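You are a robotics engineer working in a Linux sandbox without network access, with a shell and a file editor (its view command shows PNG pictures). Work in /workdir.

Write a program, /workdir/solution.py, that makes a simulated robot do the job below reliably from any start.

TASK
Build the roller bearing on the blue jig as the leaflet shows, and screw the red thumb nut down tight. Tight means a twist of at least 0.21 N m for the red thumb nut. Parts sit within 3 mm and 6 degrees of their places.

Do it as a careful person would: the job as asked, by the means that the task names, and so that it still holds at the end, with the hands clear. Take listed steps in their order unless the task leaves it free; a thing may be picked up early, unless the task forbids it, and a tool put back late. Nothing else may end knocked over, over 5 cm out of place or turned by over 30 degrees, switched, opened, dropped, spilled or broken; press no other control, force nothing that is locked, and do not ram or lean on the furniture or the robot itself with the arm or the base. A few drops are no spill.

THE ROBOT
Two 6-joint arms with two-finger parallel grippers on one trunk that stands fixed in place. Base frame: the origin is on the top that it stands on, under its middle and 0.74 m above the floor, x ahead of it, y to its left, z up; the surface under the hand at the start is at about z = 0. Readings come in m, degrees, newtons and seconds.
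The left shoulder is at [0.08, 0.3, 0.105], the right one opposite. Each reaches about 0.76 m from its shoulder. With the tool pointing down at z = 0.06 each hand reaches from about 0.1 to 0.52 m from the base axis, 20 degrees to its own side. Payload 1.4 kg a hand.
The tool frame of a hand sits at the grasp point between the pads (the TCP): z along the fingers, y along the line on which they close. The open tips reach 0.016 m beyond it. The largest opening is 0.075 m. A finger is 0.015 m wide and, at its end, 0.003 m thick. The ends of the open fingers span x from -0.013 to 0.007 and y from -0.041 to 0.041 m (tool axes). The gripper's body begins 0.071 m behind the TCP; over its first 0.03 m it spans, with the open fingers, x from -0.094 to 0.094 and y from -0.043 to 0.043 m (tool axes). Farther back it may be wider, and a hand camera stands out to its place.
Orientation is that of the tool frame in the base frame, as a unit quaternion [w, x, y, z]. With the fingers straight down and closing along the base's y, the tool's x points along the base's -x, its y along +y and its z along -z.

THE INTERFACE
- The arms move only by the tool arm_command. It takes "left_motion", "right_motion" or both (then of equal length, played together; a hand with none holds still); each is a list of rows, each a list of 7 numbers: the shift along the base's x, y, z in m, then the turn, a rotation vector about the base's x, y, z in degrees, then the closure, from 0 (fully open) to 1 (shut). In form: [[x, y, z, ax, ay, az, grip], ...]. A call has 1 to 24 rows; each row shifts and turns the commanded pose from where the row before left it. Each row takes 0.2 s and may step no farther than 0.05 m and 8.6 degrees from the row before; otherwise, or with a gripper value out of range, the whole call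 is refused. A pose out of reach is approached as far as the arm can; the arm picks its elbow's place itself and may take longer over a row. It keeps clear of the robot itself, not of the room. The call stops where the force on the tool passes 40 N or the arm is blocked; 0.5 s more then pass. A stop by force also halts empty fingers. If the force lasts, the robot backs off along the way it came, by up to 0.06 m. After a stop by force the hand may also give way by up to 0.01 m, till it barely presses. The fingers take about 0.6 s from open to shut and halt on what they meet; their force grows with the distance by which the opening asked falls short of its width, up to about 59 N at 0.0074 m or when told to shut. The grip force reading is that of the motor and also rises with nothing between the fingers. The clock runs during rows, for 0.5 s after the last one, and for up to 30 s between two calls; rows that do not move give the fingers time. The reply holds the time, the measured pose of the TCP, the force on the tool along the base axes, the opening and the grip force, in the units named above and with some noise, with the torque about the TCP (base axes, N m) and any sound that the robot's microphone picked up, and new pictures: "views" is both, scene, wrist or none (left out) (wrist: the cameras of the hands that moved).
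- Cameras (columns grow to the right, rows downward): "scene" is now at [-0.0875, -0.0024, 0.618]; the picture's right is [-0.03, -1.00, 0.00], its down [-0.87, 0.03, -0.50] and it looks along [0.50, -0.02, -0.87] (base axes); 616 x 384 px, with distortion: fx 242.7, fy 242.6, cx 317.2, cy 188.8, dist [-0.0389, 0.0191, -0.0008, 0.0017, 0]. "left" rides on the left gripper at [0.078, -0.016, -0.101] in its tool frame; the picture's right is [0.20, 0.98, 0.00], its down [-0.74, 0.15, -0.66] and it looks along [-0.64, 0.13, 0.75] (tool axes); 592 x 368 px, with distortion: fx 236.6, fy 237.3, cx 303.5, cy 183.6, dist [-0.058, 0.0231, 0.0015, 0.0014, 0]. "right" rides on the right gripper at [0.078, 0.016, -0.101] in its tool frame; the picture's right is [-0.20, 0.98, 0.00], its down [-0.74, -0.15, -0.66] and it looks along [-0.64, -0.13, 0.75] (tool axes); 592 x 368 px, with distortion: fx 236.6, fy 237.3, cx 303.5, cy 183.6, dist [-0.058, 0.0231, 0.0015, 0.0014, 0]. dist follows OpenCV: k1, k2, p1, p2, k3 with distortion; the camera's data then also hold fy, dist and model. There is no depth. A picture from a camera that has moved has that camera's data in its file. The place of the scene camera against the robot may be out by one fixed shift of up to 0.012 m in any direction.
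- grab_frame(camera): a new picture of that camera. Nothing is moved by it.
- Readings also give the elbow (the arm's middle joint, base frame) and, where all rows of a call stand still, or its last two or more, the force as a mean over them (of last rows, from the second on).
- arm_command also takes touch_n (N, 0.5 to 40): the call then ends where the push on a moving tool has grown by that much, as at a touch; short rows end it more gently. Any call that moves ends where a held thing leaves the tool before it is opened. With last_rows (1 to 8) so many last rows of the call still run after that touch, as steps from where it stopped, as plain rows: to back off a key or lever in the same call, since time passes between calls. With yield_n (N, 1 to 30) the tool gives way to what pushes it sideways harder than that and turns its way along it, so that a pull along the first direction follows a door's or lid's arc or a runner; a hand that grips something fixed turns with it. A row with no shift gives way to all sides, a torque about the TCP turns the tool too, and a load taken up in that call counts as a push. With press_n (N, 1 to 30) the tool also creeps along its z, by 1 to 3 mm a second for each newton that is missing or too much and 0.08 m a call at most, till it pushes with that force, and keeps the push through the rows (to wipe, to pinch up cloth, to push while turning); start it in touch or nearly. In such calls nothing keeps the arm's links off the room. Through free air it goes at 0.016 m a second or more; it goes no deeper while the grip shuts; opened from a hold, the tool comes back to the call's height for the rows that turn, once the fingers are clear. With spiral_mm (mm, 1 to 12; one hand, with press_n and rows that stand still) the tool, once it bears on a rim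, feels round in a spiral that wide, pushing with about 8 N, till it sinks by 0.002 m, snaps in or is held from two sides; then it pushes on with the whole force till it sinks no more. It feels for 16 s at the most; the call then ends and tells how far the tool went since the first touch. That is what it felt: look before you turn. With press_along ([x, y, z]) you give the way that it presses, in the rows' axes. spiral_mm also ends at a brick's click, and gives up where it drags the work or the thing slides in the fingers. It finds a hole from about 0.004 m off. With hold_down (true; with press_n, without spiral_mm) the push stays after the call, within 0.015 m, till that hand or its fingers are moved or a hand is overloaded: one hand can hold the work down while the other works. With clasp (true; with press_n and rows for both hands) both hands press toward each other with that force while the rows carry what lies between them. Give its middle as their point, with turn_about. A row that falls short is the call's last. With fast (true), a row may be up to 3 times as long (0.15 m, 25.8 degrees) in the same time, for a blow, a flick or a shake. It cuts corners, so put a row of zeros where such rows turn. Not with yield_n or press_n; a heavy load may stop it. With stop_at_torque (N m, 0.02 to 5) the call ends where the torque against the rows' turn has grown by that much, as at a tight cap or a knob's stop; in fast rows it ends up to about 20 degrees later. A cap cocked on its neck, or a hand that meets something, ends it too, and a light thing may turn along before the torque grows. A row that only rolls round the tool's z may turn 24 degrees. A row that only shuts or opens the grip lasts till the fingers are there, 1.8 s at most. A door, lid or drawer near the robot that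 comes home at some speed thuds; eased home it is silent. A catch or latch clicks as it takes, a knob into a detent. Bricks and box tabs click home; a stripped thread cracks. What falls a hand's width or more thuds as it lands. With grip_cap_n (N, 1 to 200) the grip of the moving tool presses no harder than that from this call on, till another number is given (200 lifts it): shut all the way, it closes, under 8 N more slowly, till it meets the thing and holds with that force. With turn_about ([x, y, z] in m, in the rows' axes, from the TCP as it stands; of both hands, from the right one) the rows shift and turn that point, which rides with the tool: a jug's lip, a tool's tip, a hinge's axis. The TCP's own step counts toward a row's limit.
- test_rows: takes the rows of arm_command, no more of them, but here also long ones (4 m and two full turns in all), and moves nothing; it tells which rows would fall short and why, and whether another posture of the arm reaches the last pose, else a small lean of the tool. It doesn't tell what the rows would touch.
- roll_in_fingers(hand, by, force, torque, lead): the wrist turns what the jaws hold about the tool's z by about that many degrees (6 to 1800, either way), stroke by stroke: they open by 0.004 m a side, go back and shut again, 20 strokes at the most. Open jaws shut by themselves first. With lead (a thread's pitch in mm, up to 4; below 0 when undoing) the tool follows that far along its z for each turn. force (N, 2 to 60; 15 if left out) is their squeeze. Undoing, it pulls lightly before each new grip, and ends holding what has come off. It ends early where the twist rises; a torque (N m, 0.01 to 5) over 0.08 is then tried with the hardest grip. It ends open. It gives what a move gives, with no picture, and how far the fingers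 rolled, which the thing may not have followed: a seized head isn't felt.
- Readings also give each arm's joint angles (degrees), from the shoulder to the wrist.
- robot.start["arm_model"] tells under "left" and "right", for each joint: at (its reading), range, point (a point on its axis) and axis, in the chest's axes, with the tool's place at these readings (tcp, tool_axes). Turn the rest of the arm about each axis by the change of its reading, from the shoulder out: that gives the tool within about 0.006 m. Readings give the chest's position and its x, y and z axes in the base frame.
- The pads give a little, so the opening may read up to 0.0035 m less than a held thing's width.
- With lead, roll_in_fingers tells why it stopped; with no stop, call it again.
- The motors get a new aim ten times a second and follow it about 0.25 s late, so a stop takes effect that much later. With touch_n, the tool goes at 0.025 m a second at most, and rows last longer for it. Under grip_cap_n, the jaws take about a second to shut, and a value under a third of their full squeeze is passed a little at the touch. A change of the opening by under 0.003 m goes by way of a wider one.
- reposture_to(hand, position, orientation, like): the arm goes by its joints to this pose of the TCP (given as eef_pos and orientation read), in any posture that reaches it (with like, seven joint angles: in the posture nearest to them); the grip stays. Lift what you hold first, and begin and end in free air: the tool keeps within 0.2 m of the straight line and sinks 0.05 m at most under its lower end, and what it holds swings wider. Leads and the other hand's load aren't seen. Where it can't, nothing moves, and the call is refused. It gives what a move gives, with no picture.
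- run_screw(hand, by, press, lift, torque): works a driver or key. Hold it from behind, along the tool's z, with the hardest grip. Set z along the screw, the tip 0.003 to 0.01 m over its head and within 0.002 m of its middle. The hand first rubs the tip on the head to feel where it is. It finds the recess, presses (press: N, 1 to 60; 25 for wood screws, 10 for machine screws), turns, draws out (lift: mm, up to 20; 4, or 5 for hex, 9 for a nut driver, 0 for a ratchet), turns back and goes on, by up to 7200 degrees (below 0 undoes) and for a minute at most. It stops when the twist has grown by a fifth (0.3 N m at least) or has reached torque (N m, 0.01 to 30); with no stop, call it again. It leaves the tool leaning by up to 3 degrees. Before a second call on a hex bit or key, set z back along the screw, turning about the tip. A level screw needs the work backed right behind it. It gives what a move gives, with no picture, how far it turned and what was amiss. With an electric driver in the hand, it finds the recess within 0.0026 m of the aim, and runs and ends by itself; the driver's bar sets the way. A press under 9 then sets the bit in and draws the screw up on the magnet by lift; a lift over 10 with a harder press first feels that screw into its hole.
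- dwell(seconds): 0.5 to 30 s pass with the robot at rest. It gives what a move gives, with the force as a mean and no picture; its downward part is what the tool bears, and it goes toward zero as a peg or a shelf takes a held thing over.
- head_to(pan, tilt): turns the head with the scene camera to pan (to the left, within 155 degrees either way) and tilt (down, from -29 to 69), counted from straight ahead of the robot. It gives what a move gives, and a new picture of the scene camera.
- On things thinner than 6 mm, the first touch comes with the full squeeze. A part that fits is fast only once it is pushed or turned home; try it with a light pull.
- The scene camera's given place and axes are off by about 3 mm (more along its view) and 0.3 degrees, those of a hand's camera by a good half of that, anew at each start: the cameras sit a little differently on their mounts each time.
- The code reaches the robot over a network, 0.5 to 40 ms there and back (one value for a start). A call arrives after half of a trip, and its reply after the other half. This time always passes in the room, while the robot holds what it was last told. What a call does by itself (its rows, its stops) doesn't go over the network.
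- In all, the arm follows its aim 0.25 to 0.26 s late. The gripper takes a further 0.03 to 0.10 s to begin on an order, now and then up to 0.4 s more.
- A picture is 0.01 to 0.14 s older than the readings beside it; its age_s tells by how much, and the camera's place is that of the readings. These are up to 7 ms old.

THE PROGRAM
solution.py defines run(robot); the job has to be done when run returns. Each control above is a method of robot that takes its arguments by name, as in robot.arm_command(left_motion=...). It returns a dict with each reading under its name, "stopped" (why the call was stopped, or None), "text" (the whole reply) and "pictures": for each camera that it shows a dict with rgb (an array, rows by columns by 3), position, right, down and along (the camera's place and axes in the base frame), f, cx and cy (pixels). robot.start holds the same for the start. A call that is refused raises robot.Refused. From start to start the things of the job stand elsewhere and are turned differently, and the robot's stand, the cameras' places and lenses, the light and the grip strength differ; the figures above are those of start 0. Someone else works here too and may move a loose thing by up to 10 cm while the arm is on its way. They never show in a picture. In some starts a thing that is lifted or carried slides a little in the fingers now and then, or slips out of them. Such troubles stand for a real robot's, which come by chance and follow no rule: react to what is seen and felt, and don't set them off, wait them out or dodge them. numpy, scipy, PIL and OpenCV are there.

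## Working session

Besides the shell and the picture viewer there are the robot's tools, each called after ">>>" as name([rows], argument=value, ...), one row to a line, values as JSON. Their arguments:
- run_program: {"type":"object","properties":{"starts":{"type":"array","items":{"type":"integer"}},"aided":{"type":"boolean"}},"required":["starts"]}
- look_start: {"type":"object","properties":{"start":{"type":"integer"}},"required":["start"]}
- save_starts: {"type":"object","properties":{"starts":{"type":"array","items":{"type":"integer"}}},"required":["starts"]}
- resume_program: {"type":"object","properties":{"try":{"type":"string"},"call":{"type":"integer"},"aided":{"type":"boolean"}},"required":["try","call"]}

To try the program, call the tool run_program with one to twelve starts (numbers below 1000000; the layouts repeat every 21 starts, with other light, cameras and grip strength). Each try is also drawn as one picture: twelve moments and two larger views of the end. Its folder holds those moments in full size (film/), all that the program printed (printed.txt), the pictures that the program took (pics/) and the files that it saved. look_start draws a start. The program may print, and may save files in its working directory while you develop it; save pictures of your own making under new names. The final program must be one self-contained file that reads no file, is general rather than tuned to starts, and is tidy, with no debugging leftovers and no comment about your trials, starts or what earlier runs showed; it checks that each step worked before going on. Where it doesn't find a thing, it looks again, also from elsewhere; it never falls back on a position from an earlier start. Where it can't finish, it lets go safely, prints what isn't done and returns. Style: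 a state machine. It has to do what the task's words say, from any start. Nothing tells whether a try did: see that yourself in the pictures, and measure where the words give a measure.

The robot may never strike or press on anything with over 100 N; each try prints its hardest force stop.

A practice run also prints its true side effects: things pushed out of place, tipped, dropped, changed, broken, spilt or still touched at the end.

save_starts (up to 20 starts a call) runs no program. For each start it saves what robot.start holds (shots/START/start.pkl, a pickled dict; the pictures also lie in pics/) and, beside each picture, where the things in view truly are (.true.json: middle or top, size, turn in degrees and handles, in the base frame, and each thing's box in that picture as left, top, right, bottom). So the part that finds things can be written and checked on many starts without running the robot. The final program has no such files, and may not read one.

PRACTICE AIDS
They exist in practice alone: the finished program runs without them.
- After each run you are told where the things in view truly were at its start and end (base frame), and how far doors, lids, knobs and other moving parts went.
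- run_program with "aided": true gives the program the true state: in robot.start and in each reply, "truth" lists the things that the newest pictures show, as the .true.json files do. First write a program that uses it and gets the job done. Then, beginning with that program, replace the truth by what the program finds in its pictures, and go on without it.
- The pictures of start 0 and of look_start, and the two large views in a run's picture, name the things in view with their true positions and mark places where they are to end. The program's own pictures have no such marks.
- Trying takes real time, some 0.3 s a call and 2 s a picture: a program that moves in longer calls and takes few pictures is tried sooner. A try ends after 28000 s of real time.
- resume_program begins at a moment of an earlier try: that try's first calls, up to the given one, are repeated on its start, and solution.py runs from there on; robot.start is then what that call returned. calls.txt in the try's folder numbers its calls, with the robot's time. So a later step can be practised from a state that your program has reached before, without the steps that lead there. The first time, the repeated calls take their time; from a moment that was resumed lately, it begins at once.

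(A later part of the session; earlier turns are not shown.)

```bash
cd /workdir; cat src/n_job.py
```

```text
# --------------------------------------------------------------------------
# The job
# --------------------------------------------------------------------------

HOVER = 7 * MM
SURVEY_PANS = (0, 45, -45)
NOWHERE = Pose((10.0, 0.0, 0.0))
SNUG, TIGHT = 0.25, 0.45   # N m as read, the wrist's friction included
NUT_GRIP_LEVEL, NUT_TURN_LEVEL = NUT.seat + 3 * MM, NUT.seat - 1 * MM
FREE_TURNS = 4   # the nut needs more than that to get from the stud's tip to the disc
MOST_SETBACKS, MOST_MOVES, MOST_TRIES, MOST_TURNS = 6, 20, 3, 12


class Step:
    """What has been tried for the part that comes next."""

    def __init__(self):
        self.setbacks = self.moves = self.searches = self.tries = 0
        self.missed = []
        self.turned, self.stroke, self.grip = 0.0, None, None


class Job:
    """The state machine: each state is a method that returns the next one."""

    def __init__(self, robot):
        self.robot = robot
        self.hands = [Hand(robot, name) for name in SIDE]
        self.hand = self.bench = self.planner = self.move = self.stand = None
        self.calibrated, self.step = [], Step()

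    def run(self, state):
        while state:
            try:
                state = state()
            except (Setback, self.robot.Refused) as setback:
                print("Setback:", setback)
                self.step.setbacks += 1
                state = self.recover if self.step.setbacks <= MOST_SETBACKS else self.give_up

    # ---- looking and travelling ------------------------------------------

    def scene(self, reply):
        view = View(reply["pictures"]["scene"])
        colour = view.bench_colour()
        view.balance(BENCH_GREEN if colour is None else colour)
        hide_stand(view)
        for hand in self.hands:
            hide_arm(view, hand.name, hand.arm.q, hand.arm.opening)
        return view

    def look(self, rough=False):
        """The working hand's last picture, with its camera's pose checked against the jig."""
        hand = self.hand
        if hand.part and not hand.grips(hand.part.kind):
            raise Setback(f"the {hand.part.kind.name} slipped out")
        view, state = hand.view(), hand.arm.state
        covers = [(hand.eye.tool(*state) @ hand.held, hand.part.kind.tube)] if hand.part else []
        self.bench.sight(hand.eye, state, view, covers, rough)
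        hand.bias = view.pose @ hand.eye.camera(state).inv()
        return view

    def way(self, hand, start, goal, opening=None, margin=0.012):
        """Legs from one posture to another, above the parts."""
        points = np.vstack([hand.points(), hand.points(opening)])
        way = find_way(self.planner.space(hand), hand.name, start, goal, points, margin)
        if way is None:
            raise Setback(f"no free way for the {hand.name} arm")
        return [(q, BRISK) for q in way]

    def travel(self, hand, goal, opening=None, settle=2, margin=0.012):
        """Go to a posture, and take a picture there unless the arm is not to settle."""
        hand.bias = Pose()
        hand.arm.follow(self.way(hand, hand.arm.links, goal, opening, margin), opening, settle, look=settle > 0)

    def park(self, hand):
        if np.abs(hand.arm.q - park_posture(hand.name)).max() > 5 * DEG:
            self.travel(hand, park_posture(hand.name), FULL_OPENING, settle=0)

    def use(self, hand):
        """Make hand the working one; at its first use its arm is calibrated."""
        self.park(self.planner.other(hand))
        self.hand = hand
        if hand not in self.calibrated:
            for q in self.planner.sighting_postures(hand, 6):
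                self.travel(hand, q, FULL_OPENING, settle=3, margin=0.025)
                hand.check_mount()
                self.look(rough=True)
                self.bench.calibration.refine()
            self.calibrated.append(hand)
        return hand

    # ---- handling ----------------------------------------------------------

    def lift_to(self, stand):
        """Legs that lift the held part from where it is and take it above a stand."""
        hand = self.hand
        over_jig = flat_distance(hand.part_pose.p, self.bench.jig.p) < OUTER.radius
        legs = hand.lift((OVER_STUD if over_jig else CARRY_LEVEL) - hand.part_pose.p[2])
        hand.bias = Pose()
        return legs + self.way(hand, legs[-1][0], stand.above)

    def let_go(self, level, opening, look=False):
        """Open the fingers and lift their tips to a level."""
        hand = self.hand
        hand.hold(None, None)
        hand.arm.follow(hand.lift(level - hand.tip_level), min(opening, FULL_OPENING), 1 + look, look, open_first=True)

    def put_down_here(self):
        hand = self.hand
        if hand.part:
            hand.arm.follow(hand.shaft(hand.tool, [0.0, -hand.part_pose.p[2]], SLOW), settle=2)

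    def entry(self):
        """The pose at which the held part enters its place."""
        kind = self.hand.part.kind
        return Pose(self.bench.jig.to_world(self.bench.seat(kind) * [1, 1, 0] + UP * kind.entry), self.stand.pose.R)

    def hover(self, legs, level):
        """After legs, come from a level to just above the entry, from where the shoulder alone gets there."""
        hand, entry = self.hand, self.entry()
        tool = entry @ hand.held.inv()
        down = hand.shaft(tool, [level - entry.p[2], HOVER + 6 * MM, 0.0])
        posture = down.pop()[0]
        posture[1] += HOVER / joint_twists(hand.name, posture, entry.p)[2, 1]
        hand.arm.learn(*hand.arm.follow(legs + down + [(posture, GENTLE)], settle=3, look=True))

    def watch(self):
        """Measure the part in the fingers and those on the jig in the last picture."""
        hand, kind = self.hand, self.hand.part.kind
        view = self.look()
        fit = hand.measure_held(view, hand.part_pose, [0.5, 0.5, 0.3, 2 if kind is OUTER else 0.2, 1 if kind is CAGE else 0.3, 0.2])
        if fit.support > 0.7:
            hand.held = hand.tool.inv() @ fit.pose
        self.bench.watch_built(view, [(hand.part_pose, kind.tube)])

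    def around_nut(self, yaws, level):
        """Legs that turn the hand about the stud."""
        tools = [Pose(self.bench.jig.p + UP * level, rot_z(yaw)) @ self.step.grip for yaw in yaws]
        return [(q, BRISK) for q in map(self.hand.posture, tools) if q is not None]

    def nut_yaws(self):
        """The yaws of the stroke that lie behind the hand and those that lie ahead of it."""
        stroke = self.step.stroke
        now = (self.hand.tool @ self.step.grip.inv()).yaw
        at = int(np.argmin(np.abs(wrap(np.array(stroke) - now))))
        return stroke[at::-1], stroke[at + 1:]

    def built_in(self, pose):
        self.bench.built.append(Part(self.bench.next_kind, pose))
        self.step = Step()
        return self.choose

    # ---- states ----------------------------------------------------------

    def begin(self):
        """Find the jig, the tray and the leaflet."""
        view = self.scene(self.robot.start)
        jig = find_jig(view)
        for pan in SURVEY_PANS:
            if jig is None:
                view = self.scene(self.robot.head_to(pan=pan / 2, tilt=52))
                jig = find_jig(view)
        if jig is None:
            print("Not done: nothing is built, as the blue jig was not found.")
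            return None
        self.bench = Bench(jig, find_tray(view), find_leaflet(view, jig) or NOWHERE, [hand.eye for hand in self.hands])
        self.planner = Planner(self.bench, self.hands)
        for hand in self.hands:
            hand.check_mount()
        return self.survey

    def survey(self):
        """Find the loose parts with the head camera, the arms out of its way."""
        bench = self.bench
        for hand in self.hands:
            self.park(hand)
        views = [self.scene(self.robot.head_to(pan=pan, tilt=62)) for pan in SURVEY_PANS]
        if not self.calibrated:
            bench.leaflet = find_leaflet(views[0], bench.jig) or bench.leaflet
            bench.sight(bench.head, views[0].told, views[0], rough=True)
            self.use(self.planner.builder)
            bench.leaflet = upright(bench.leaflet.shifted(bench.head.x[:3]))
        bench.loose = []
        for view in views:
            bench.sight(bench.head, view.told, view)
            bench.add(find_parts(view, bench.wanted(), (0.42, 0.0), (0.52, 0.8), bench.ground))
        return self.choose

    def scan(self):
        """Look for the next part from close by, with one hand's camera after the other."""
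        kinds = ROLLERS if self.bench.next_kind is ROLLER else (self.bench.next_kind,)
        known = list(self.bench.loose)
        for hand in (self.planner.builder, self.planner.other(self.planner.builder)):
            self.use(hand)
            for q in self.planner.scanning_postures(hand):
                self.travel(hand, q, FULL_OPENING, margin=0.02)
                view = self.look()
                self.bench.refresh(view, view.on_plane(view.middle[None], 0.0)[0], 0.2)
                if any(part.kind in kinds and part not in known for part in self.bench.loose):
                    return self.choose
        return self.choose

    def choose(self):
        step = self.step
        if self.bench.next_kind is None:
            return self.finish
        self.move = self.planner.next_move(self.hand, step.missed[1:] if step.searches < 2 else [])
        if self.move is None:
            step.searches += 1
            return self.give_up if step.searches > 4 else self.survey if step.searches % 2 else self.scan
        step.moves += 1
        return self.approach if step.moves <= MOST_MOVES else self.give_up

    def approach(self):
        """Go above the part, and see whether it is still there."""
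        move, hand = self.move, self.use(self.move.hand)
        part, expected = move.part, move.part.pose.p
        self.travel(hand, move.pick.above, part.kind.widths[0])
        if part not in self.bench.refresh(self.look(), expected):
            self.bench.forget(part)
            return self.choose
        move.pick = self.planner.taking(hand, part, part.pose, move.grip, move.pick.pose)
        return self.grasp if move.pick and flat_distance(expected, part.pose.p) < 0.015 else self.choose

    def grasp(self):
        move, hand = self.move, self.hand
        part, kind, tool = move.part, move.part.kind, move.pick.pose @ move.grip
        self.step.missed.append(part.pose.p)
        hand.arm.learn(*hand.arm.follow(hand.shaft(tool, [CARRY_LEVEL, 8 * MM, 0.0]), settle=2))
        if (hand.tool.p - tool.p)[2] > 6 * MM:
            raise Setback(f"the fingers did not get down beside the {kind.name}")
        hand.trim(hand.tool.to_world(PAD), tool.to_world(PAD), np.array([0.9, 1.3, 1.3]) * MM)
        hand.arm.set_opening(0.0, look=True)
        if not hand.grips(kind):
            raise Setback(f"the fingers missed the {kind.name}")
        self.step.missed.pop()
        self.bench.forget(part)
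        view, across = self.look(), hand.tool.R[:, 1]
        pose = move.pick.pose.shifted(across * ((hand.tool.p - tool.p) @ across))
        fit = fit_outline(view, kind.close, pose, np.array([1.2 * MM, 1.2 * MM, 0.3 * MM, 0.003, 0.003, 0.03 if kind.turn else 1e-4]))
        hand.hold(part, hand.tool.inv() @ (fit.pose if fit.support > 0.5 else pose))
        return self.carry if move.direct else self.set_down

    def set_down(self):
        """Leave the held part on a free place of the bench."""
        hand, part = self.hand, self.hand.part
        stand = self.planner.leaving(hand, part, hand.held.inv()) or self.planner.leaving(hand, part, self.move.grip)
        if stand is None:
            raise Setback(f"no place to leave the {part.kind.name}")
        hand.arm.follow(self.lift_to(stand), settle=2, look=True)
        self.bench.refresh(self.look(), stand.pose.p)
        if self.planner.free_room(part, stand.pose.p) < 8 * MM:
            raise Setback(f"the place for the {part.kind.name} is taken")
        tool = stand.pose @ hand.held.inv()
        hand.arm.follow(hand.shaft(tool, [CARRY_LEVEL, 6 * MM]) + hand.shaft(tool, [6 * MM, -2 * MM], SLOW), settle=2)
        part.pose, part.brought = upright(hand.part_pose @ Pose(UP * part.kind.height / 2)), True
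        part.kind = ROLLER if part.kind is FALLEN else part.kind
        self.let_go(CARRY_LEVEL + part.kind.pinch[2], hand.arm.opening + 2 * LET_GO)
        self.bench.loose.append(part)
        return self.choose

    def carry(self):
        hand, kind = self.hand, self.hand.part.kind
        self.stand = self.planner.entering(hand, kind, hand.held.inv()) or self.planner.entering(hand, kind, self.move.grip)
        if self.stand is None:
            raise Setback(f"the {kind.name} cannot be built in as it is held")
        legs = self.lift_to(self.stand)
        if kind is ROLLER:
            self.hover(legs + legs[-1:], OVER_STUD)
        else:
            hand.arm.follow(legs, settle=2, look=True)
            self.watch()
            self.hover([], hand.part_pose.p[2])
        return self.line_up

    def line_up(self):
        hand = self.hand
        for _ in range(3):
            self.watch()
            if hand.trim(hand.part_pose.p, self.entry().p, np.array([np.inf, 0.35, 0.3]) * MM) < 2.5 * MM:
                break
            hand.arm.send([hand.arm.aim], look=True)
        return self.insert

    def insert(self):
        """Lower the part gently; if it lands on a rim, lift it and line it up again."""
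        hand, kind = self.hand, self.hand.part.kind
        entry = self.entry()
        tool = Pose(entry.p, hand.part_pose.R) @ hand.held.inv()
        depth = kind.entry - kind.release + (2 * MM if kind.release == kind.seat else 0)
        start = hand.arm.links + hand.swung(hand.part_pose.p, entry.p - UP * 2 * MM) * [0, 1, 0, 0, 0, 0]
        first = min(depth, 12 * MM)
        hand.arm.follow([(start, SLOW)] + hand.shaft(tool, [-2 * MM, -first], SLOW), settle=2)
        if hand.part_pose.p[2] > entry.p[2] - 3.5 * MM:
            self.step.tries += 1
            if self.step.tries % (MOST_TRIES + 1) == 0:
                raise Setback(f"the {kind.name} did not go in")
            self.hover([], hand.part_pose.p[2])
            return self.line_up
        if depth > first:
            hand.arm.follow(hand.shaft(tool, [-first, -depth], 2 * SLOW), settle=2)
        if kind is not NUT:
            return self.release
        self.step.stroke, self.step.grip = self.planner.stroke(hand, self.move.grip), hand.held.inv()
        hand.hold(None, None)
        return self.screw

    def screw(self):
        """Turn the nut clockwise for one stroke, in shorter steps once it begins to bind."""
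        arm, yaws, twists = self.hand.arm, self.nut_yaws()[1], [0.0]
        while yaws:
            count = 1 if twists[-1] > SNUG else 3 if self.step.turned > FREE_TURNS * 2 * np.pi else 16
            legs, yaws = self.around_nut(yaws[:count], NUT_TURN_LEVEL), yaws[count:]
            if legs:
                arm.follow(legs)
                twists.append(arm.reply[arm.name + "_ft_torque"][2])
                self.step.turned += len(legs) * STROKE_STEP
            if min(twists[-2:]) > TIGHT:
                return self.release
        return self.regrip if self.step.turned < MOST_TURNS * 2 * np.pi else self.give_up

    def regrip(self):
        """Turn the open fingers back, and take the nut again."""
        hand, step = self.hand, self.step
        step.grip = self.move.grip
        hand.arm.follow(self.around_nut(self.nut_yaws()[0], NUT_GRIP_LEVEL), NUT.widths[0], settle=2, open_first=True)
        hand.arm.set_opening(0.0)
        if not hand.grips(NUT):
            step.stroke = None
            raise Setback("the thumb nut is not on the stud")
        return self.screw

    def release(self):
        self.let_go(OVER_STUD, self.hand.arm.opening + LET_GO * (3 if self.step.stroke else 1), look=True)
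        return self.inspect

    def inspect(self):
        """See whether the part that left the fingers over the jig sits in its place."""
        view = self.look()
        self.bench.watch_built(view, [])
        pose = self.bench.seated(view, self.bench.next_kind)
        if pose:
            return self.built_in(pose)
        self.bench.refresh(view, self.bench.jig.p, 0.2)
        return self.press

    def press(self):
        """Push the part home with the shut fingertips; where they stop tells whether it is there."""
        hand, kind = self.hand, self.bench.next_kind
        seat = self.bench.seat(kind)
        top, proud = kind.seat + kind.height, np.inf
        for turn in (15, 195, 105, 285) if kind.face[0] else (0, 0):
            point = seat + heading(turn * DEG) * (kind.radius - 2.5 * MM) * (kind.face[0] > 0) + UP * kind.height
            stand, grip = self.planner.touching(hand, self.bench.jig.to_world(point))
            self.travel(hand, stand.above, 0.0)
            self.look()
            tool = stand.pose @ grip
            hand.arm.follow(hand.shaft(tool, [hand.tip_level - top, 0.015]) + hand.shaft(tool, [0.015, -0.014], SLOW), settle=2)
            before, proud = proud, hand.tip_level - top
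            hand.arm.follow(hand.lift(max(OVER_STUD, top + 0.015) - hand.tip_level))
            if proud < -2.5 * MM:
                self.step.stroke = None
                return self.choose
            if max(proud, before if kind.face[0] else 0.0) < 2.5 * MM:
                return self.built_in(Pose(seat))
        raise Setback(f"the {kind.name} stands proud of its place")

    def recover(self):
        """Get clear of the work; a part that is still held is put down, to be taken anew."""
        hand = self.hand
        if hand is None:
            return self.survey
        if hand.part and hand.grips(hand.part.kind):
            return self.set_down
        if self.step.stroke and hand.tip_level < STUD[3]:
            return self.regrip
        lost, over_jig = hand.part, flat_distance(hand.tool.to_world(PAD), self.bench.jig.p) < OUTER.radius + 0.02
        opening = self.move.part.kind.widths[0] if self.move and not over_jig else hand.arm.opening + LET_GO
        self.let_go(OVER_STUD, opening, look=True)
        if lost and over_jig:
            return self.inspect
        self.bench.refresh(self.look(), hand.tool.p, 0.2)
        return self.choose

    def finish(self):
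        for hand in self.hands:
            self.park(hand)
        print("The bearing is built and the thumb nut is tight.")

    def give_up(self):
        """Put down what is held, get the hands clear, and tell what is left to do."""
        hand = self.hand
        ways_out = [self.set_down] if hand and hand.part and hand.grips(hand.part.kind) else []
        ways_out += [self.put_down_here, lambda: self.let_go(OVER_STUD, hand.arm.opening + 2 * LET_GO)] if hand else []
        for action in ways_out + [lambda each=each: self.park(each) for each in self.hands]:
            try:
                action()
            except (Setback, self.robot.Refused) as setback:
                print("Setback:", setback)
        print("Not done:", ", ".join(kind.name for kind in STEPS[len(self.bench.built):]))


def run(robot):
    job = Job(robot)
    job.run(job.begin)
```

```bash
cd /workdir; cat src/l_bench.py src/m_plan.py
```

```text
# --------------------------------------------------------------------------
# What is known of the bench
# --------------------------------------------------------------------------

ROUGH_SIGHT = np.array([0.02] * 3 + [0.06] * 3)
FINE_SIGHT = np.array([3 * MM] * 3 + [1 * DEG] * 3)
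NEARBY = 0.12
BEARING = (0.0, 46 * MM, PLATE_TOP, 46 * MM)
POCKET_ORDER = (0, 6, 3, 9, 1, 7, 4, 10, 2, 8, 5, 11)
STEPS = (INNER, CAGE) + (ROLLER,) * POCKETS + (OUTER, ANGLE, DISC, NUT)


class Bench:
    """The jig, the tray, the leaflet, the loose parts and those that are built in.

    The poses of the built parts are given in the jig's frame.
    """

    def __init__(self, jig, tray, leaflet, eyes):
        self.marks = [Mark(jig, jig_shape)] + ([Mark(tray, tray_shape)] if tray else [])
        self.leaflet, self.head = leaflet, HeadEye()
        self.calibration = Calibration(eyes + [self.head] + self.marks)
        self.loose, self.built = [], []

    @property
    def jig(self):
        return self.marks[0].pose

    @property
    def next_kind(self):
        return STEPS[len(self.built)] if len(self.built) < len(STEPS) else None

    def built_part(self, kind):
        return next((part for part in self.built if part.kind is kind), None)

    def seat(self, kind):
        """Where the next part of a kind belongs, in the jig's frame."""
        place = np.zeros(3)
        if kind is ROLLER:
            cage, inner = self.built_part(CAGE).pose, self.built_part(INNER).pose
            pocket = POCKET_ORDER[sum(part.kind is ROLLER for part in self.built)]
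            out = cage.to_world(heading(pocket * POCKET_STEP) * (PITCH_RADIUS + 0.2 * MM)) - inner.p
            place = inner.p + unit(out) * max(np.linalg.norm(out), PITCH_RADIUS + 0.3 * MM)
        elif kind in (CAGE, OUTER):
            place = self.built_part(INNER).pose.p
        return np.array([place[0], place[1], kind.seat])

    def standing(self):
        """Every part with its pose in the base frame."""
        return [(part, part.pose) for part in self.loose] + [(part, self.jig @ part.pose) for part in self.built]

    def covers(self, without=None):
        return [(pose, part.kind.tube) for part, pose in self.standing() if part is not without]

    def ground(self, place):
        """The level on which a loose part would stand at a place; None where none can."""
        ahead, aside, _ = self.leaflet.to_local(place)
        on_robot = any((np.abs(place - arm_base(hand))[:2] < [0.045, 0.107]).all() for hand in SIDE)
        if (on_robot or np.linalg.norm(place) < TRUNK_FOOT or flat_distance(place, self.jig.p) < CAGE.radius + 4 * MM
                or (ahead > 0 and abs(aside) < LEAFLET_HALF * (1 + 4 * ahead))):
            return None
        inside = max((half - np.abs(mark.pose.to_local(place)[:2])).min() for mark, half in zip(self.marks, (PLATE_HALF, TRAY_HALF)))
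        return PLATE_TOP if inside > 0 else 0.0 if inside < -4 * MM else None

    def space(self, fine=False, without=None, floor=-0.01):
        """The obstacles: all the parts if fine, else a level above them."""
        space = Space(floor if fine else CLUTTER_TOP)
        space.add_leaflet(self.leaflet, 0.01)
        if fine:
            for mark, half in zip(self.marks, (PLATE_HALF, TRAY_HALF)):
                space.add_slab(mark.pose, half, PLATE_TOP)
            for tube in (POST, STUD):
                space.add_column(self.jig.p, tube[1], tube[3])
            for part in self.loose:
                if part is not without:
                    space.add_column(part.pose.p, part.kind.radius, part.pose.p[2] + part.kind.height)
        else:
            space.add_column(self.jig.p, OUTER.radius, OUTER.seat + OUTER.height)
            space.add_column(self.jig.p, INNER.radius, DISC.seat + DISC.height)
            space.add_column(self.jig.p, NUT.radius, STUD[3])
        return space

    def sight(self, eye, state, view, covers=(), rough=False):
        """Check a camera against the jig and the tray, and set the view's pose right."""
        covers, on_jig = self.covers() + list(covers), None
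        for mark in self.marks[::-1]:
            near = [cover for cover in covers if flat_distance(cover[0].p, mark.pose.p) < 0.2]
            fit = (fit_outline(view, mark.shape, mark.pose, ROUGH_SIGHT, 0.035, covers=near, reaches=(8, 5, 3, 2, 1.5, 1.5)) if rough
                   else fit_outline(view, mark.shape, mark.pose, FINE_SIGHT, covers=near, reaches=(4, 2, 1.5, 1.5)))
            if fit.support > 0.8 and fit.count > (50 if rough else 30):
                on_jig = self.calibration.add(eye, state, mark, view, fit)
        view.pose = on_jig or eye.camera(state)

    def in_plain_sight(self, view, part):
        rim = circle_edge(part.kind.radius, part.kind.height, STEEL, 12).points + part.pose.p
        return view.shows(view.project(rim), 4).all() and not any(
            behind(pose.to_local(rim), pose.to_local(view.pose.p), tube).any() for pose, tube in self.covers(part))

    def refresh(self, view, middle, half=NEARBY):
        """Bring the loose parts around middle up to date with a view; returns the known ones in it."""
        seen = []
        for part in [part for part in self.loose if flat_distance(part.pose.p, middle) < half]:
            again = identify(view, part.kind, part.pose.p, 10 * MM, expected=True)
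            if again:
                part.pose = again.pose
                seen.append(part)
            elif self.in_plain_sight(view, part):
                self.loose.remove(part)

        def ground(place):
            taken = any(flat_distance(place, part.pose.p) < part.kind.radius + 8 * MM for part in self.loose)
            hidden = behind((place + UP * 0.02 - self.jig.p)[None], view.pose.p - self.jig.p, BEARING)[0]
            return None if taken or hidden else self.ground(place)

        kinds = self.wanted() + [FALLEN] * (ROLLER in self.wanted())
        self.add(find_parts(view, kinds, middle, (half, half), ground))
        self.add(find_parts(view, [kind for kind in kinds if kind.radius < 0.02], middle, (half, half), ground, PLATE_TOP))
        return seen

    def forget(self, part):
        self.loose = [other for other in self.loose if other is not part]

    def watch_built(self, view, covers):
        """Follow the small shifts of the inner ring and the cage on the jig."""
        for part in self.built[:2] if len(self.built) <= 2 + POCKETS else []:
            pose = self.jig @ part.pose
            spread = np.array([0.5 * MM, 0.5 * MM, 0.1 * MM, 1e-3, 1e-3, 2 * DEG if part.kind.turn else 1e-4])
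            fit = fit_outline(view, part.kind.shape, pose, spread, reaches=(2.5, 1.5, 1.5),
                              covers=covers + [(self.jig, POST), (self.jig, STUD)] + [c for c in self.covers(part) if c[1] is not CAGE.tube])
            if fit.support > 0.6 and fit.count > 25:
                part.pose = upright(self.jig.inv() @ fit.pose, part.pose.p[2])

    def seated(self, view, kind):
        """The pose on the jig of the next part, if a view shows it in its place."""
        pose = self.jig @ Pose(self.seat(kind))
        spread = np.array([1 * MM, 1 * MM, 0.2 * MM, 1e-3, 1e-3, 3 * DEG if kind.turn else 1e-4])
        covers = [(self.jig, tube) for tube in (POST, STUD) if tube[3] > kind.seat + kind.height]
        shape = kind.shape if kind is ROLLER else kind.close
        fit = fit_outline(view, shape, pose, spread, covers=covers, reaches=(4, 2.5, 1.5, 1.5), slack=0.7 * MM)
        if fit.support > 0.6 and fit.count >= 12 and flat_distance(fit.pose.p, pose.p) < 1.8 * MM:
            return upright(self.jig.inv() @ fit.pose, kind.seat)
        return None

    def wanted(self):
        return [kind for kind in KINDS if kind in STEPS[len(self.built):]]

    def add(self, parts):
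        """Take in newly seen parts; there is but one of each kind, except for the rollers."""
        for part in parts:
            rivals = [other for other in self.loose if other.kind is part.kind and part.kind not in ROLLERS]
            if all(part.merit > min(other.merit, 0.9) for other in rivals):
                self.loose = [other for other in self.loose if other not in rivals] + [part]
        self.loose = distinct(self.loose)


# --------------------------------------------------------------------------
# Choosing hands, grips and places
# --------------------------------------------------------------------------

CARRY_LEVEL = CLUTTER_TOP + 0.015
OVER_STUD = STUD[3] + 0.012
YAWS = np.arange(0, 360, 15) * DEG
PITCHES = np.array([0, 5, -5, 10, -10, 15, -15, 22, -22, 30, -30, 40, 50]) * DEG
PITCH_COST, DETOUR_COST = 1 / (8 * DEG), 2.0
LET_GO = 6 * MM
STRETCHED = -33 * DEG
STROKE_STEP = 8 * DEG


def park_posture(name):
    swing = SIDE[name] * 100 * DEG
    return inverse(name, Pose(arm_base(name) * [1, 1, 0] + heading(swing) * 0.28 + UP * 0.15, tool_axes(swing, 10 * DEG)))


@dataclass(eq=False)
class Stand:
    """Where a hand takes or leaves a part: the part's pose, and the posture high above."""

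    pose: Pose
    above: np.ndarray
    cost: float


@dataclass(eq=False)
class Move:
    """A part's way: direct to the jig, or else to a better place on the bench."""

    hand: Hand
    part: Part
    grip: Pose
    pick: Stand
    cost: float
    direct: bool = True


def cheapest(options):
    return min(filter(None, options), key=lambda option: option.cost, default=None)


def best_stand(hand, space, poses, grip, opening, rise, least, dislike=lambda pose: 0.0):
    """Of the poses of a part held by grip, the one that the hand serves best; None if none."""
    options, points = [], hand_points(opening)
    for pose in poses:
        q = hand.posture(pose @ grip, exact=False)
        if q is not None:
            cramped, stretched = max(0.0, 1 - joint_room(q) / (6 * DEG)), max(0.0, STRETCHED - q[2]) / (8 * DEG)
            options.append((0.1 * q[5] ** 2 + 0.3 * cramped + stretched + dislike(pose), pose, q))
    best = None
    for cost, pose, q in sorted(options, key=lambda option: option[0]):
        if best and cost > best.cost:
            break
        tool = pose @ grip
        gap = space.gap(tool.to_world(points) + UP * np.array([0, 0.012, 0.03])[:, None, None]).min()
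        cost += 2 * max(0.0, 1 - gap / (2.5 * least))
        if gap > least and (best is None or cost < best.cost):
            above = hand.raised(tool, rise, exact=False)
            if above is not None and space.room(hand.name, [q, above], points[points[:, 2] < -0.06]) > 0.01:
                best = Stand(pose, above, cost)
    return best


def yaws_of(kind, yaw):
    return yaw + np.arange(0, 2 * np.pi - 0.01, kind.turn) if kind.turn else YAWS


def grips_of(kind):
    """(cost, grip) of the ways to hold a part.  A fallen roller is taken aslant, to be stood up."""
    if kind is FALLEN:
        return [(cost, grip_pose(kind.pinch, pitch * DEG)) for cost, pitch in ((0, -35), (0, 40), (2, -29), (2, 33))]
    return [(abs(pitch) * PITCH_COST, grip_pose(kind.pinch * [1, side, 1], pitch))
            for pitch in PITCHES for side in ((1, -1) if kind.pinch[1] else (1,))]


def resting_poses(kind, grip, place):
    """The poses in which a part may be left at a place; a fallen roller then all but stands."""
    leans = [Pose()]
    if kind is FALLEN:
        turns = np.sign(grip.R[0, 2]) * np.array([80, 73]) * DEG
        leans = [Pose(UP * (ROLLER.height / 2 * abs(np.sin(a)) + ROLLER.radius * np.cos(a)), rot_y(a)) @ Pose(-UP * ROLLER.radius)
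                 for a in turns]
    return [Pose(place, rot_z(yaw)) @ lean for lean in leans for yaw in YAWS]


class Planner:
    """Works out how the parts get from the bench to the jig."""

    def __init__(self, bench, hands):
        self.bench, self.hands = bench, hands

    @property
    def builder(self):
        return min(self.hands, key=lambda hand: flat_distance(arm_base(hand.name), self.bench.jig.p))

    def other(self, hand):
        return next(other for other in self.hands if other is not hand)

    def space(self, hand, fine=False, without=None):
        """The obstacles for a hand; it works among the parts only while the other is parked."""
        space, other = self.bench.space(fine, without), self.other(hand)
        space.add_arm(other.name, park_posture(other.name) if fine else other.arm.q)
        return space

    def taking(self, hand, part, pose, grip, near=None):
        """The stand for taking a part that is at pose, turned about like near if that is given."""
        yaws = yaws_of(part.kind, pose.yaw)
        yaws = yaws if near is None else [min(yaws, key=lambda yaw: abs(wrap(yaw - near.yaw)))]
        return best_stand(hand, self.space(hand, True, part), [Pose(pose.p, rot_z(yaw)) for yaw in yaws], grip,
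                          part.kind.widths[0], CARRY_LEVEL, 3 * MM if near is None else 1.5 * MM)

    def stroke(self, hand, grip):
        """The longest run of yaws, clockwise, through which a hand can turn the nut with a grip."""
        space, points, jig = self.space(hand, True), hand_points(NUT.widths[0]), self.bench.jig.p
        out, runs = jig - arm_base(hand.name), [[]]
        for yaw in np.arctan2(out[1], out[0]) + np.arange(16, -17, -1) * STROKE_STEP:
            postures = [hand.posture(Pose(jig + UP * level, rot_z(yaw)) @ grip, exact=False) for level in (NUT.seat, NUT.release)]
            if all(q is not None and q[2] > 1.5 * STRETCHED for q in postures) and space.room(hand.name, postures[:1], points) > 8 * MM:
                runs[-1].append(yaw)
            else:
                runs.append([])
        return max(runs, key=len)

    def entering(self, hand, kind, grip):
        """The stand for building a part in; its pose is the one at which the part enters."""
        jig = self.bench.jig
        place = jig.to_world(self.bench.seat(kind) * [1, 1, 0] + UP * kind.entry)
        out = unit((place - jig.p) * [1, 1, 0]) * (kind is ROLLER)
        yaws, cost = yaws_of(kind, jig.yaw), 0.0
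        if kind is NUT:
            stroke = self.stroke(hand, grip)
            yaws, cost = stroke[:len(stroke) // 2], 30 / (len(stroke) + 1)
        return best_stand(hand, self.space(hand, True), [Pose(place, rot_z(yaw)) for yaw in yaws], grip,
                          kind.widths[2] + LET_GO, OVER_STUD - kind.entry, 1.5 * MM,
                          lambda pose: cost + 0.4 * (out @ out - pose.R[:, 0] @ out))

    def touching(self, hand, point):
        """The stand, with its grip, at which the shut fingertips touch a point on the jig."""
        space, poses = self.space(hand, True), [Pose(point, rot_z(yaw)) for yaw in YAWS]
        for pitch in PITCHES:
            grip = grip_pose(np.zeros(3), pitch)
            stand = best_stand(hand, space, poses, grip, 0.0, max(OVER_STUD - point[2], 0.015), 1.5 * MM)
            if stand:
                return stand, grip
        raise Setback(f"the {hand.name} fingertips cannot get at the work")

    def entries(self, kind):
        """(cost, hand, grip) of the ways to build a part in, cheapest first."""
        found = []
        for hand in self.hands:
            for cost, grip in grips_of(kind):
                stand = self.entering(hand, kind, grip)
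                found += [(cost + stand.cost, hand, grip)] if stand else []
        return sorted(found, key=lambda entry: entry[0])

    def direct(self, entries, parts, limit, pose=None):
        """The cheapest move, under limit, of one of the parts straight to the jig."""
        best = None
        for cost, hand, grip in entries:
            for part in parts:
                pick = cost < limit and self.taking(hand, part, pose or part.pose, grip)
                if pick and cost + pick.cost < limit:
                    best = Move(hand, part, grip, pick, cost + pick.cost)
                    limit = best.cost - 0.1
        return best

    def free_room(self, part, places):
        """How much room is left around a part that stands at each of the places."""
        space = self.bench.space(True, part, floor=-1.0)
        for name in SIDE:
            space.add_column(arm_base(name), 0.12, 0.1)
        space.add_leaflet(self.bench.leaflet, 0.07)
        return space.gap(places * [1, 1, 0] + UP * 4 * MM) - part.kind.radius

    def leaving(self, hand, part, grip):
        """The stand at which a hand leaves a part on the bench, where the builder gets it with ease."""
        places = block(np.arange(0.12, 0.56, 0.015), np.arange(-0.6, 0.6, 0.015), [0.0])
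        room = self.free_room(part, places)
        reach, own, way = (np.hypot(*(places - p)[:, :2].T) for p in (arm_base(self.builder.name), arm_base(hand.name), part.pose.p))
        costs = np.maximum(0, 1 - room / 0.04) * 2 + ((reach - 0.3) / 0.17) ** 4 + way
        order = [k for k in np.argsort(costs) if room[k] > 0.02 and 0.18 < reach[k] < 0.48 and own[k] < 0.7]
        space, failed = self.space(hand, True, part), []
        for k in order:
            if all(flat_distance(places[k], place) > 0.025 for place in failed):
                stand = best_stand(hand, space, resting_poses(part.kind, grip, places[k]), grip,
                                   part.kind.widths[2] + LET_GO, CARRY_LEVEL, 3 * MM)
                if stand:
                    return Stand(stand.pose, stand.above, stand.cost + costs[k] - way[k])
                failed.append(places[k])
        return None

    def relay(self, part, hands):
        """The cheapest move of a part to a place from which it goes to the jig with ease."""
        best = None
        for hand in hands:
            for cost, grip in grips_of(part.kind):
                pick = (best is None or cost / 4 < best.cost) and self.taking(hand, part, part.pose, grip)
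                stand = pick and self.leaving(hand, part, grip)
                if stand:
                    best = cheapest([best, Move(hand, part, grip, pick, cost / 4 + pick.cost + stand.cost, False)])
        return best

    def next_move(self, busy, shunned):
        """The next move; the hand that is busy brings over what it can before it makes way.

        Parts at the shunned places are left alone.
        """
        kind = self.bench.next_kind
        loose = [part for part in self.bench.loose if all(flat_distance(part.pose.p, place) > 0.01 for place in shunned)]
        parts = [part for part in loose if part.kind is kind]
        entries = self.entries(kind)
        if not entries:
            return None
        limit = entries[0][0] + DETOUR_COST
        mine = self.direct([entry for entry in entries if entry[1] is busy], parts, limit)
        if mine:
            return mine
        stranded = [part for part in parts if not part.brought and not self.direct(entries, [part], limit)]
        if busy is not self.builder:
            for part in stranded:
                move = self.relay(part, [busy])
                if move and (move.cost < 2 or len(stranded) == len(parts)):
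                    return move
        stranded += [part for part in loose if part.kind is FALLEN and kind is ROLLER]
        return (self.direct(entries, parts, limit) or next(filter(None, (self.relay(part, self.hands) for part in stranded)), None)
                or self.direct(entries, parts, np.inf))

    def sighting_postures(self, hand, count):
        """Postures from which the hand's camera sees the marks, chosen to tell most about the arm."""
        space, points, options = self.space(hand), hand_points(FULL_OPENING), []
        for mark in self.bench.marks:
            out = unit((mark.pose.p - arm_base(hand.name)) * [1, 1, 0])
            for yaw, lean, tilt, distance in np.array(np.meshgrid((-90, -45, 0, 45, 90), (0, 25), (-12, 12), (0.2, 0.29))).reshape(4, -1).T:
                R = rot_vec((np.cross(out, UP) * lean + out * tilt) * DEG) @ tool_axes(np.arctan2(out[1], out[0]) + yaw * DEG)
                q = inverse(hand.name, Pose(mark.pose.p - R @ hand.eye.mount.to_world(UP * distance), R))
                if joint_room(q) > 3 * DEG and space.room(hand.name, [q], points) > 0.025:
                    slope = hand.eye.slopes((q, np.zeros(6), NO_LOAD), mark.pose.p)[0] * Eye.DOUBT
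                    options.append((q, slope / np.repeat([2 * MM * distance / 0.2, 0.5 * DEG], 3)[:, None]))
        known, chosen = np.eye(len(Eye.DOUBT)), []
        while options and len(chosen) < count:
            q, slope = options.pop(np.argmax([np.linalg.slogdet(known + s.T @ s)[1] for _, s in options]))
            known += slope.T @ slope
            chosen.append(q)
        return sorted(chosen, key=lambda q: q[5])

    def scanning_postures(self, hand):
        """Postures from which the hand's camera looks over all of the bench within its reach."""
        space, points, postures = self.space(hand), hand_points(FULL_OPENING), []
        for turn, swing in enumerate(SIDE[hand.name] * np.arange(-120, 91, 35) * DEG):
            for reach, pitch in ((0.22, 5), (0.42, 15))[::(-1) ** turn]:
                place = arm_base(hand.name) * [1, 1, 0] + heading(swing) * reach + UP * 0.12
                q = inverse(hand.name, Pose(place, tool_axes(swing, pitch * DEG)))
                if joint_room(q) > 3 * DEG and space.room(hand.name, [q], points) > 0.025:
                    postures.append(q)
        return postures
```

```bash
cd /workdir; cat src/j_parts.py src/k_hand.py src/h_arm.py
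```

```text
# --------------------------------------------------------------------------
# The loose parts
# --------------------------------------------------------------------------


@dataclass(eq=False)
class Kind:
    """A kind of part.  Lengths are given in mm."""

    name: str
    shape: object   # its outline, see fit_outline
    cue: object     # its colour against the bench
    mass: float
    size: tuple     # radius and height
    face: tuple     # bore, radius and height of the flat ring by which it is spotted
    beside: tuple   # radii between which the bench shows around that ring
    pinch: tuple    # where the fingertips hold it: ahead of its axis, beside it, above its foot
    widths: tuple   # the opening on the way to it, the least and the most when it is held
    levels: tuple   # its foot above the jig's plate: where it enters, is let go, and is seated
    turn: float = 0.0   # after what turn it looks the same; 0 if it is round
    close: object = None   # its outline from close by, if that differs

    def __post_init__(self):
        for name in ("size", "face", "beside", "pinch", "widths", "levels"):
            setattr(self, name, np.array(getattr(self, name)) * MM)
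        self.close = self.close or self.shape
        self.radius, self.height = self.size
        self.core = self.radius if self.face[0] else 7.5 * MM
        self.tube = (max(self.face[0] - 1 * MM, 0.0), self.radius, 0.0, self.height)
        self.entry, self.release, self.seat = self.levels + PLATE_TOP


INNER = Kind("inner ring", inner_ring_shape, STEEL, 0.29, (32.5, 31), (23, 28.5, 31), (35, 42),
             (0, 0, 11.5), (75, 53, 60), (44.5, 0, 0))
CAGE = Kind("cage", cage_shape, BRASS, 0.15, (41.5, 27), (32, 43, 12), (54, 62),
            (27.4, 0, 9), (75, 57, 67), (5, 0, 0), POCKET_STEP)
ROLLER = Kind("roller", roller_shape, STEEL, 0.035, (7.5, 25), (0, 6, 25), (11, 17),
              (0, 0, 15.5), (32, 10, 16), (28, 17.5, 5), close=held_roller_shape)
OUTER = Kind("outer ring", outer_ring_shape, STEEL, 0.47, (50, 36), (45, 49.5, 36), (53, 59),
             (0, 47.2, 20), (26, 1.5, 8), (30, 12, 0))
ANGLE = Kind("angle ring", angle_ring_shape, STEEL, 0.14, (32.5, 14), (23, 30, 12), (36, 43),
             (0, 0, 6.8), (75, 50, 66), (44.5, 31, 31))
DISC = Kind("clamp disc", disc_shape, BLACK, 0.17, (27, 10), (6, 23, 8), (32, 38),
            (0, 0, 2.2), (72, 48, 55), (69, 45, 45))
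NUT = Kind("thumb nut", nut_shape, RED, 0.03, (15, 16), (5, 14, 12), (24, 30),
           (0, 0, 3.5), (50, 26, 34), (69, 60, 55), close=close_nut_shape)
FALLEN = Kind("fallen roller", fallen_roller_shape, BRIGHT, 0.035, (14, 15), (0, 7, 13), (17, 23),
              (0, 0, 2), (32, 10, 16), (0, 0, 0), np.pi)
KINDS = (OUTER, CAGE, INNER, ANGLE, DISC, NUT, ROLLER)
ROLLERS = (ROLLER, FALLEN)


class Part:
    """A part as it was last seen; pose is that of the middle of its foot."""

    def __init__(self, kind, pose, merit=1.0):
        self.kind, self.pose, self.merit, self.brought = kind, pose, merit, False


def spot(view, kind, middle, half, level):
    """The places on a level, best first, where the colours in a view suggest a kind of part."""
    plan = Plan(view, level + kind.face[2], middle, half)
    shade = plan.rgb @ kind.cue
    inside, beside = plan.ring(*kind.face[:2]), plan.ring(*kind.beside)
    shares = [plan.total(1, kernel) for kernel in (inside, beside)]
    score = (plan.mean(shade, inside, 0.01) - plan.mean(shade, beside, 0.01)) * (np.minimum(*shares) > 0.4)
    if not level:
        score *= ramp(plan.mean(plan.bench(), beside, 0.01), 0.15, 0.45)
    return [place + UP * level for place, _ in plan.peaks(score, 0.04, max(kind.radius / 2, 0.012), 40)]


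def fit_part(view, kind, place, search=4 * MM):
    """The best fit of a part that stands near place."""
    pose = Pose(place)
    if kind.turn:
        shifts = grid_shifts(search + 2 * MM, 1.5 * MM)
        pose = max((Pose(place, rot_z(turn)) for turn in np.arange(0, kind.turn, 5 * DEG)),
                   key=lambda p: match_scores(view, kind.shape(p.to_local(view.pose.p)).moved(p), shifts).max())
    depth = 1.5 * MM if kind.radius > 0.02 else 0.1 * MM
    spread = np.array([8 * MM, 8 * MM, depth, 0.005, 0.005, 0.1 if kind.turn else 1e-4])
    return fit_outline(view, kind.shape, pose, spread, search, reaches=(2.5, 2, 2), slack=1.1 * MM)


def identify(view, kind, place, search=4 * MM, expected=False):
    """The part of a kind that a view shows near place, or None."""
    fit = fit_part(view, kind, place, search)
    least = 0.85 if kind in ROLLERS else 0.72
    if expected and 0.6 < fit.support <= least and (kind is not ROLLER or identify(view, FALLEN, place, 12 * MM) is None):
        least = 0.6
    if fit.support > least and fit.count >= (24 if kind is FALLEN else 14):
        return Part(kind, upright(fit.pose, place[2]), fit.support * min(1, fit.count / 24) * (0.9 if place[2] else 1))
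    return None


def find_parts(view, kinds, middle, half, ground, level=0.0):
    """The parts of these kinds that a view shows on a level around middle.

    ground(place) gives the level on which a part can stand there, or None.
    """
    found = []
    for kind in kinds:
        places = [place for place in spot(view, kind, middle, half, level) if ground(place) == level]
        if kind in ROLLERS:
            places = [place for place in places if all(flat_distance(place, big.pose.p) > big.kind.radius + 0.012
                                                       for big in found if big.kind not in ROLLERS)]
        found += filter(None, (identify(view, kind, place) for place in places[:{ROLLER: 20, FALLEN: 8}.get(kind, 3)]))
    return distinct(found)


def distinct(parts):
    """Of parts that would stand in the same place, the one that was seen best."""
    kept = []
    for part in sorted(parts, key=lambda p: (p.kind in ROLLERS, -p.merit)):
        if all(flat_distance(part.pose.p, other.pose.p) > part.kind.core + other.kind.core for other in kept):
            kept.append(part)
    return kept


# --------------------------------------------------------------------------
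# A hand with its camera and what it holds
# --------------------------------------------------------------------------

PAD = np.array([0.0, 0.0, 11 * MM])
MOUNT_DOUBT = np.array([1.7 * MM] * 3 + [0.17 * DEG] * 3)
WRIST_RESERVE = 1.2 * DEG
SWUNG = [1, 3, 4]


def grip_pose(pinch, pitch):
    """The pose of the tool whose fingertips are at pinch."""
    R = tool_axes(0.0, pitch)
    lowest = ((finger_blocks(0.0)[0] - PAD) @ R.T)[:, 2].min()
    return Pose(pinch - UP * lowest - R @ PAD, R)


def part_points(kind):
    return np.vstack([circle_edge(r, z, STEEL, 12).points for r, z in
                      ((kind.radius, 0), (kind.radius / 2, 0), (kind.radius, kind.height))])


class Hand:
    """An arm, its camera and the part in its fingers.

    bias moves the calibrated pose of the tool to where the last picture put it;
    held is the pose of the part in the tool's frame.
    """

    def __init__(self, robot, name):
        self.name, self.arm = name, Arm(robot, name)
        self.told_mount = forward(name, self.arm.q).inv() @ View(robot.start["pictures"][name]).told
        self.eye = Eye(name, self.told_mount)
        self.bias, self.mounts, self.bench_colour = Pose(), [], BENCH_GREEN
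        self.part = self.held = self.width = None

    @property
    def tool(self):
        return self.bias @ self.eye.tool(*self.arm.state)

    @property
    def part_pose(self):
        return self.tool @ self.held

    @property
    def tip_level(self):
        return self.tool.to_world(np.vstack(finger_blocks(self.arm.opening)))[:, 2].min()

    def grips(self, kind):
        """Whether the fingers stand as they do on a part of this kind."""
        return kind.widths[1] < self.arm.opening < kind.widths[2]

    def hold(self, part, held):
        self.part, self.held = part, held
        self.arm.load = (part.kind.mass, held.to_world(UP * part.kind.height / 2)) if part else NO_LOAD

    def points(self, opening=None):
        points = hand_points(self.arm.opening if opening is None else opening)
        return np.vstack([points, self.held.to_world(part_points(self.part.kind))]) if self.part else points

    def view(self):
        """The picture that came with the last move."""
        view = View(self.arm.reply["pictures"][self.name], self.eye.camera(self.arm.state))
        colour = view.bench_colour()
        self.bench_colour = self.bench_colour if colour is None else colour
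        hide_hand(view, self.eye.tool(*self.arm.state), self.arm.opening)
        return view.balance(self.bench_colour)

    def check_mount(self):
        """Measure the camera's seat on the hand by the open fingers in its picture."""
        view, fingers = self.view(), finger_shape(self.arm.opening)
        view.pose, view.hidden = self.told_mount, view.hidden * 0
        fit = fit_outline(view, lambda eye: fingers, Pose(), MOUNT_DOUBT, pivot=view.pose.p, reaches=(6, 4, 2.5, 1.5, 1.5))
        if fit.support > 0.85:
            self.mounts.append(self.told_mount.twist_to(fit.pose.inv() @ self.told_mount))
            self.eye.first_mount = self.told_mount.nudged(np.median(self.mounts, axis=0))

    def measure_held(self, view, pose, doubt):
        """Fit the part in the fingers; doubt is along and about the tool's axes, in mm and degrees."""
        tool = self.tool
        spread = np.kron(np.eye(2), tool.R) * doubt * np.repeat([MM, DEG], 3)
        return fit_outline(view, self.part.kind.close, pose, spread, pivot=tool.to_world(PAD))

    def posture(self, tool, exact=True):
        """The posture that puts the tool at a pose; None if the arm cannot take it."""
        if exact:
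            q = self.eye.posture(self.bias.inv() @ tool, 0, self.arm.load)
        else:
            q = inverse(self.name, tool)
            q = None if q is None else q - self.eye.x[:6]
        return q if joint_room(q) > (0 if exact else WRIST_RESERVE) else None

    def raised(self, tool, height, exact=True):
        """The posture with the tool so much higher, leaning outward if the wrist needs that."""
        pad = Pose(tool.to_world(PAD))
        across = unit(np.cross(pad.p - arm_base(self.name), UP))
        for lean in np.arange(0, 0.01 + abs(height) * 0.3 / MM, 1.5) * DEG:
            for sign in (1, -1):
                q = self.posture(pad.nudged(np.r_[UP * height, across * lean * sign]) @ pad.inv() @ tool, exact)
                if joint_room(q) > min(WRIST_RESERVE, height * 0.1 * DEG / MM):
                    return q
        return None

    def shaft(self, tool, heights, pace=GENTLE):
        """Legs along the vertical through a pose of the tool, by way of these heights above it."""
        heights = [h for a, b in zip(heights, heights[1:]) for h in np.linspace(a, b, 2 + int(abs(b - a) / 0.019))[1:]]
        legs = [(self.raised(tool, height), pace) for height in heights]
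        if any(q is None for q, _ in legs):
            raise Setback(f"the {self.name} arm cannot go straight up or down there")
        return legs

    def lift(self, height):
        """Legs that lift the tool: straight up if the arm can, else by the shoulder alone."""
        try:
            return self.shaft(self.tool, [0.0, max(height, 1 * MM)])
        except Setback:
            links = self.arm.links
            return [(links + np.eye(6)[1] * height / joint_twists(self.name, links, self.tool.p)[2, 1], GENTLE)]

    def swung(self, point, goal):
        """Turns of shoulder and wrist that bring a point that rides on the tool to goal."""
        links, turn = self.arm.links, np.zeros(6)
        start = self.eye.tool(links, 0, self.arm.load)
        local = self.tool.to_local(point)
        for _ in range(3):
            now = self.eye.tool(links + turn, 0, self.arm.load).to_world(local)
            slope = joint_twists(self.name, links + turn, now)[:3, SWUNG]
            turn[SWUNG] += np.linalg.solve(slope, goal - point - (now - start.to_world(local)))
        return turn

    def trim(self, point, goal, tolerances):
        """Bring a point to goal by shoulder, wrist pitch and wrist yaw, each within its tolerance in m.

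        Returns how far the wrist had to move it.
        """
        turn, limits = self.swung(point, goal), np.full(6, np.inf)
        levers = np.linalg.norm(joint_twists(self.name, self.arm.q, point)[:3, SWUNG], axis=0)
        limits[SWUNG] = tolerances / levers
        if joint_room(self.arm.links + turn) < -1 * DEG or np.abs(turn[3:]).max() > 4 * DEG:
            raise Setback(f"the {self.name} hand is too far off its place")
        self.arm.trim(self.arm.links + turn, limits)
        return np.linalg.norm((turn[SWUNG] * levers)[1:])


# --------------------------------------------------------------------------
# Moving an arm
# --------------------------------------------------------------------------

FULL_OPENING = 0.075
PLAY = np.array([0.17, 0.05, 0.05, 0.06, 0.12, 0.18]) * DEG
DRAG = np.array([0.33, 0.1, 0.85, 0.75, 0.75, 0.65]) * DEG
DRAG_PER_TORQUE = np.array([0, 0.12, 0, 0, 0, 0]) * DEG
STIFFNESS = np.array([80, 80, 80, 10, 10, 10])
BRISK, GENTLE, SLOW = 0.045, 0.021, 0.005


class Setback(Exception):
    """Something did not go as planned; the job takes stock and goes on."""


class Arm:
    """One arm in terms of its motors' angles.

    Friction holds each joint short of its aim, so the aim is set ahead by a
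    lead that is learnt on the way.  side tells on which side of its play each
    joint rests; goals are postures of the links, which lag by that play.
    """

    def __init__(self, robot, name):
        self.robot, self.name = robot, name
        self.reply = robot.start
        self.q = joints_of_reply(name, self.reply)
        self.aim, self.side, self.load, self.grip = None, np.zeros(6), NO_LOAD, 0.0
        self.learnt = np.zeros((2, 6))

    @property
    def opening(self):
        return self.reply[self.name + "_gripper_width"]

    @property
    def links(self):
        return self.q - PLAY * self.side

    @property
    def state(self):
        return self.q, self.side, self.load

    def note(self, reply, passed=()):
        """Take in a reply, after a move through the postures passed."""
        self.reply = reply
        for q in list(passed) + [joints_of_reply(self.name, reply)]:
            self.side = np.clip(self.side + (q - self.q) / PLAY, -1, 1)
            self.q = q

    def lead(self, q, way):
        """How far the aim lies ahead of q for joints that go that way (1 or -1; 0 to rest)."""
        own = weight_torques(self.name, q)
        drag = DRAG + DRAG_PER_TORQUE * np.abs(own) + (self.learnt[0] - self.learnt[1]) / 2
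        return way * drag + self.learnt.mean(0) - (weight_torques(self.name, q, self.load) - own) / STIFFNESS

    def learn(self, goal, way):
        miss = np.clip(goal - self.q, -0.8 * DEG, 0.8 * DEG)
        self.learnt = np.clip(self.learnt + 0.3 * miss * np.array([way > 0, way < 0]), -1.2 * DEG, 1.2 * DEG)

    def fix_aim(self):
        """Make the aim known again, after a call that ended at a place of its own choice."""
        self.aim = self.q + self.lead(self.q, 0)
        tool = forward(self.name, self.aim)
        x, y, z, w = Rotation.from_matrix(tool.R).as_quat()
        self.note(self.robot.reposture_to(hand=self.name, position=tool.p.tolist(), orientation=[w, x, y, z],
                                          like=reading_of_joints(self.name, self.aim)))

    def send(self, aims, grips=None, passed=(), look=False, **options):
        """Play a row for each aim; raises Setback if the call ends early."""
        poses = [forward(self.name, q) for q in [self.aim] + aims]
        grips = grips or [self.grip] * len(aims)
        rows = [[*(a.twist_to(b) / np.repeat([1, DEG], 3)).tolist(), float(grip)]
                for a, b, grip in zip(poses, poses[1:], grips)]
        self.aim, self.grip = aims[-1], grips[-1]
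        for first in range(0, len(rows), 24):
            if look and first + 24 >= len(rows):
                options["views"] = "wrist"
            reply = self.robot.arm_command(**{self.name + "_motion": rows[first:first + 24]}, **options)
            stop = reply["stopped"] or next((key for key in reply if "out of reach" in key), None)
            if stop:
                self.aim = None
                self.note(reply)
                raise Setback(f"the {self.name} arm stopped: {stop}")
        self.note(reply, passed)

    def rows_to(self, a, b, pace=BRISK):
        """Aims from a (left out) to b, each within the limits of a row."""
        count = 1
        while True:
            aims = [a + (b - a) * k / count for k in range(count + 1)]
            poses = [forward(self.name, q) for q in aims]
            steps = np.linalg.norm(np.reshape([p.twist_to(n) for p, n in zip(poses, poses[1:])], (-1, 2, 3)), axis=2)
            excess = (steps / [pace, 8.4 * DEG]).max()
            if excess <= 1:
                return aims[1:]
            count = max(count + 1, int(count * excess))

    def follow(self, legs, opening=None, settle=1, look=False, open_first=False):
        """Go by straight joint moves through legs, a list of (posture, pace).

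        After settle rows of rest the aim is drawn back, which stops all creep.
        """
        if self.aim is None:
            self.fix_aim()
        aims, passed, way, run = [self.aim] * (1 + open_first), [self.q], np.zeros(6), np.zeros(6)
        for links, pace in legs:
            q = passed[-1]
            step = links - q + PLAY * np.where(way, way, self.side)
            way = np.where(np.abs(step) > 0.1 * DEG, np.sign(step), way)
            goal = np.where(np.abs(step) > 0.1 * DEG, links + PLAY * way, q)
            run = np.where(run * (goal - q) > 0, run, 0) + goal - q
            start = q + self.lead(q, way)
            if pace < BRISK and np.abs(start - aims[-1]).max() > 1 * DEG:
                aims += self.rows_to(aims[-1], start)
            aims += self.rows_to(aims[-1], goal + self.lead(goal, way), pace)
            passed.append(goal)
        if settle:
            aims += aims[-1:] * settle + [goal + self.lead(goal, 0.2 * way)]
        grips = None if opening is None else [1 - opening / FULL_OPENING] * (len(aims) - 1)
        self.send(aims[1:], grips, passed[1:-1], look)
        return goal, way * (np.abs(run) > 0.7 * DEG)

    def trim(self, links, tolerance):
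        """Inch the joints toward links till each is within its tolerance; they move in jerks."""
        push, last, rest = np.zeros(6), np.zeros(6), self.q
        for _ in range(8):
            way = np.sign(links - self.links) * (np.abs(links - self.links) > tolerance)
            if not way.any():
                break
            push = np.where(way == last, push + 0.1 * DEG, -0.05 * DEG)
            goal, last = np.where(way, links + PLAY * way, np.where(np.isinf(tolerance), rest, self.q)), way
            aim = goal + self.lead(goal, way) + way * push
            self.send([aim, aim, goal + self.lead(goal, 0)])

    def set_opening(self, opening, look=False):
        self.send([self.aim], [1 - opening / FULL_OPENING], look=look)
```

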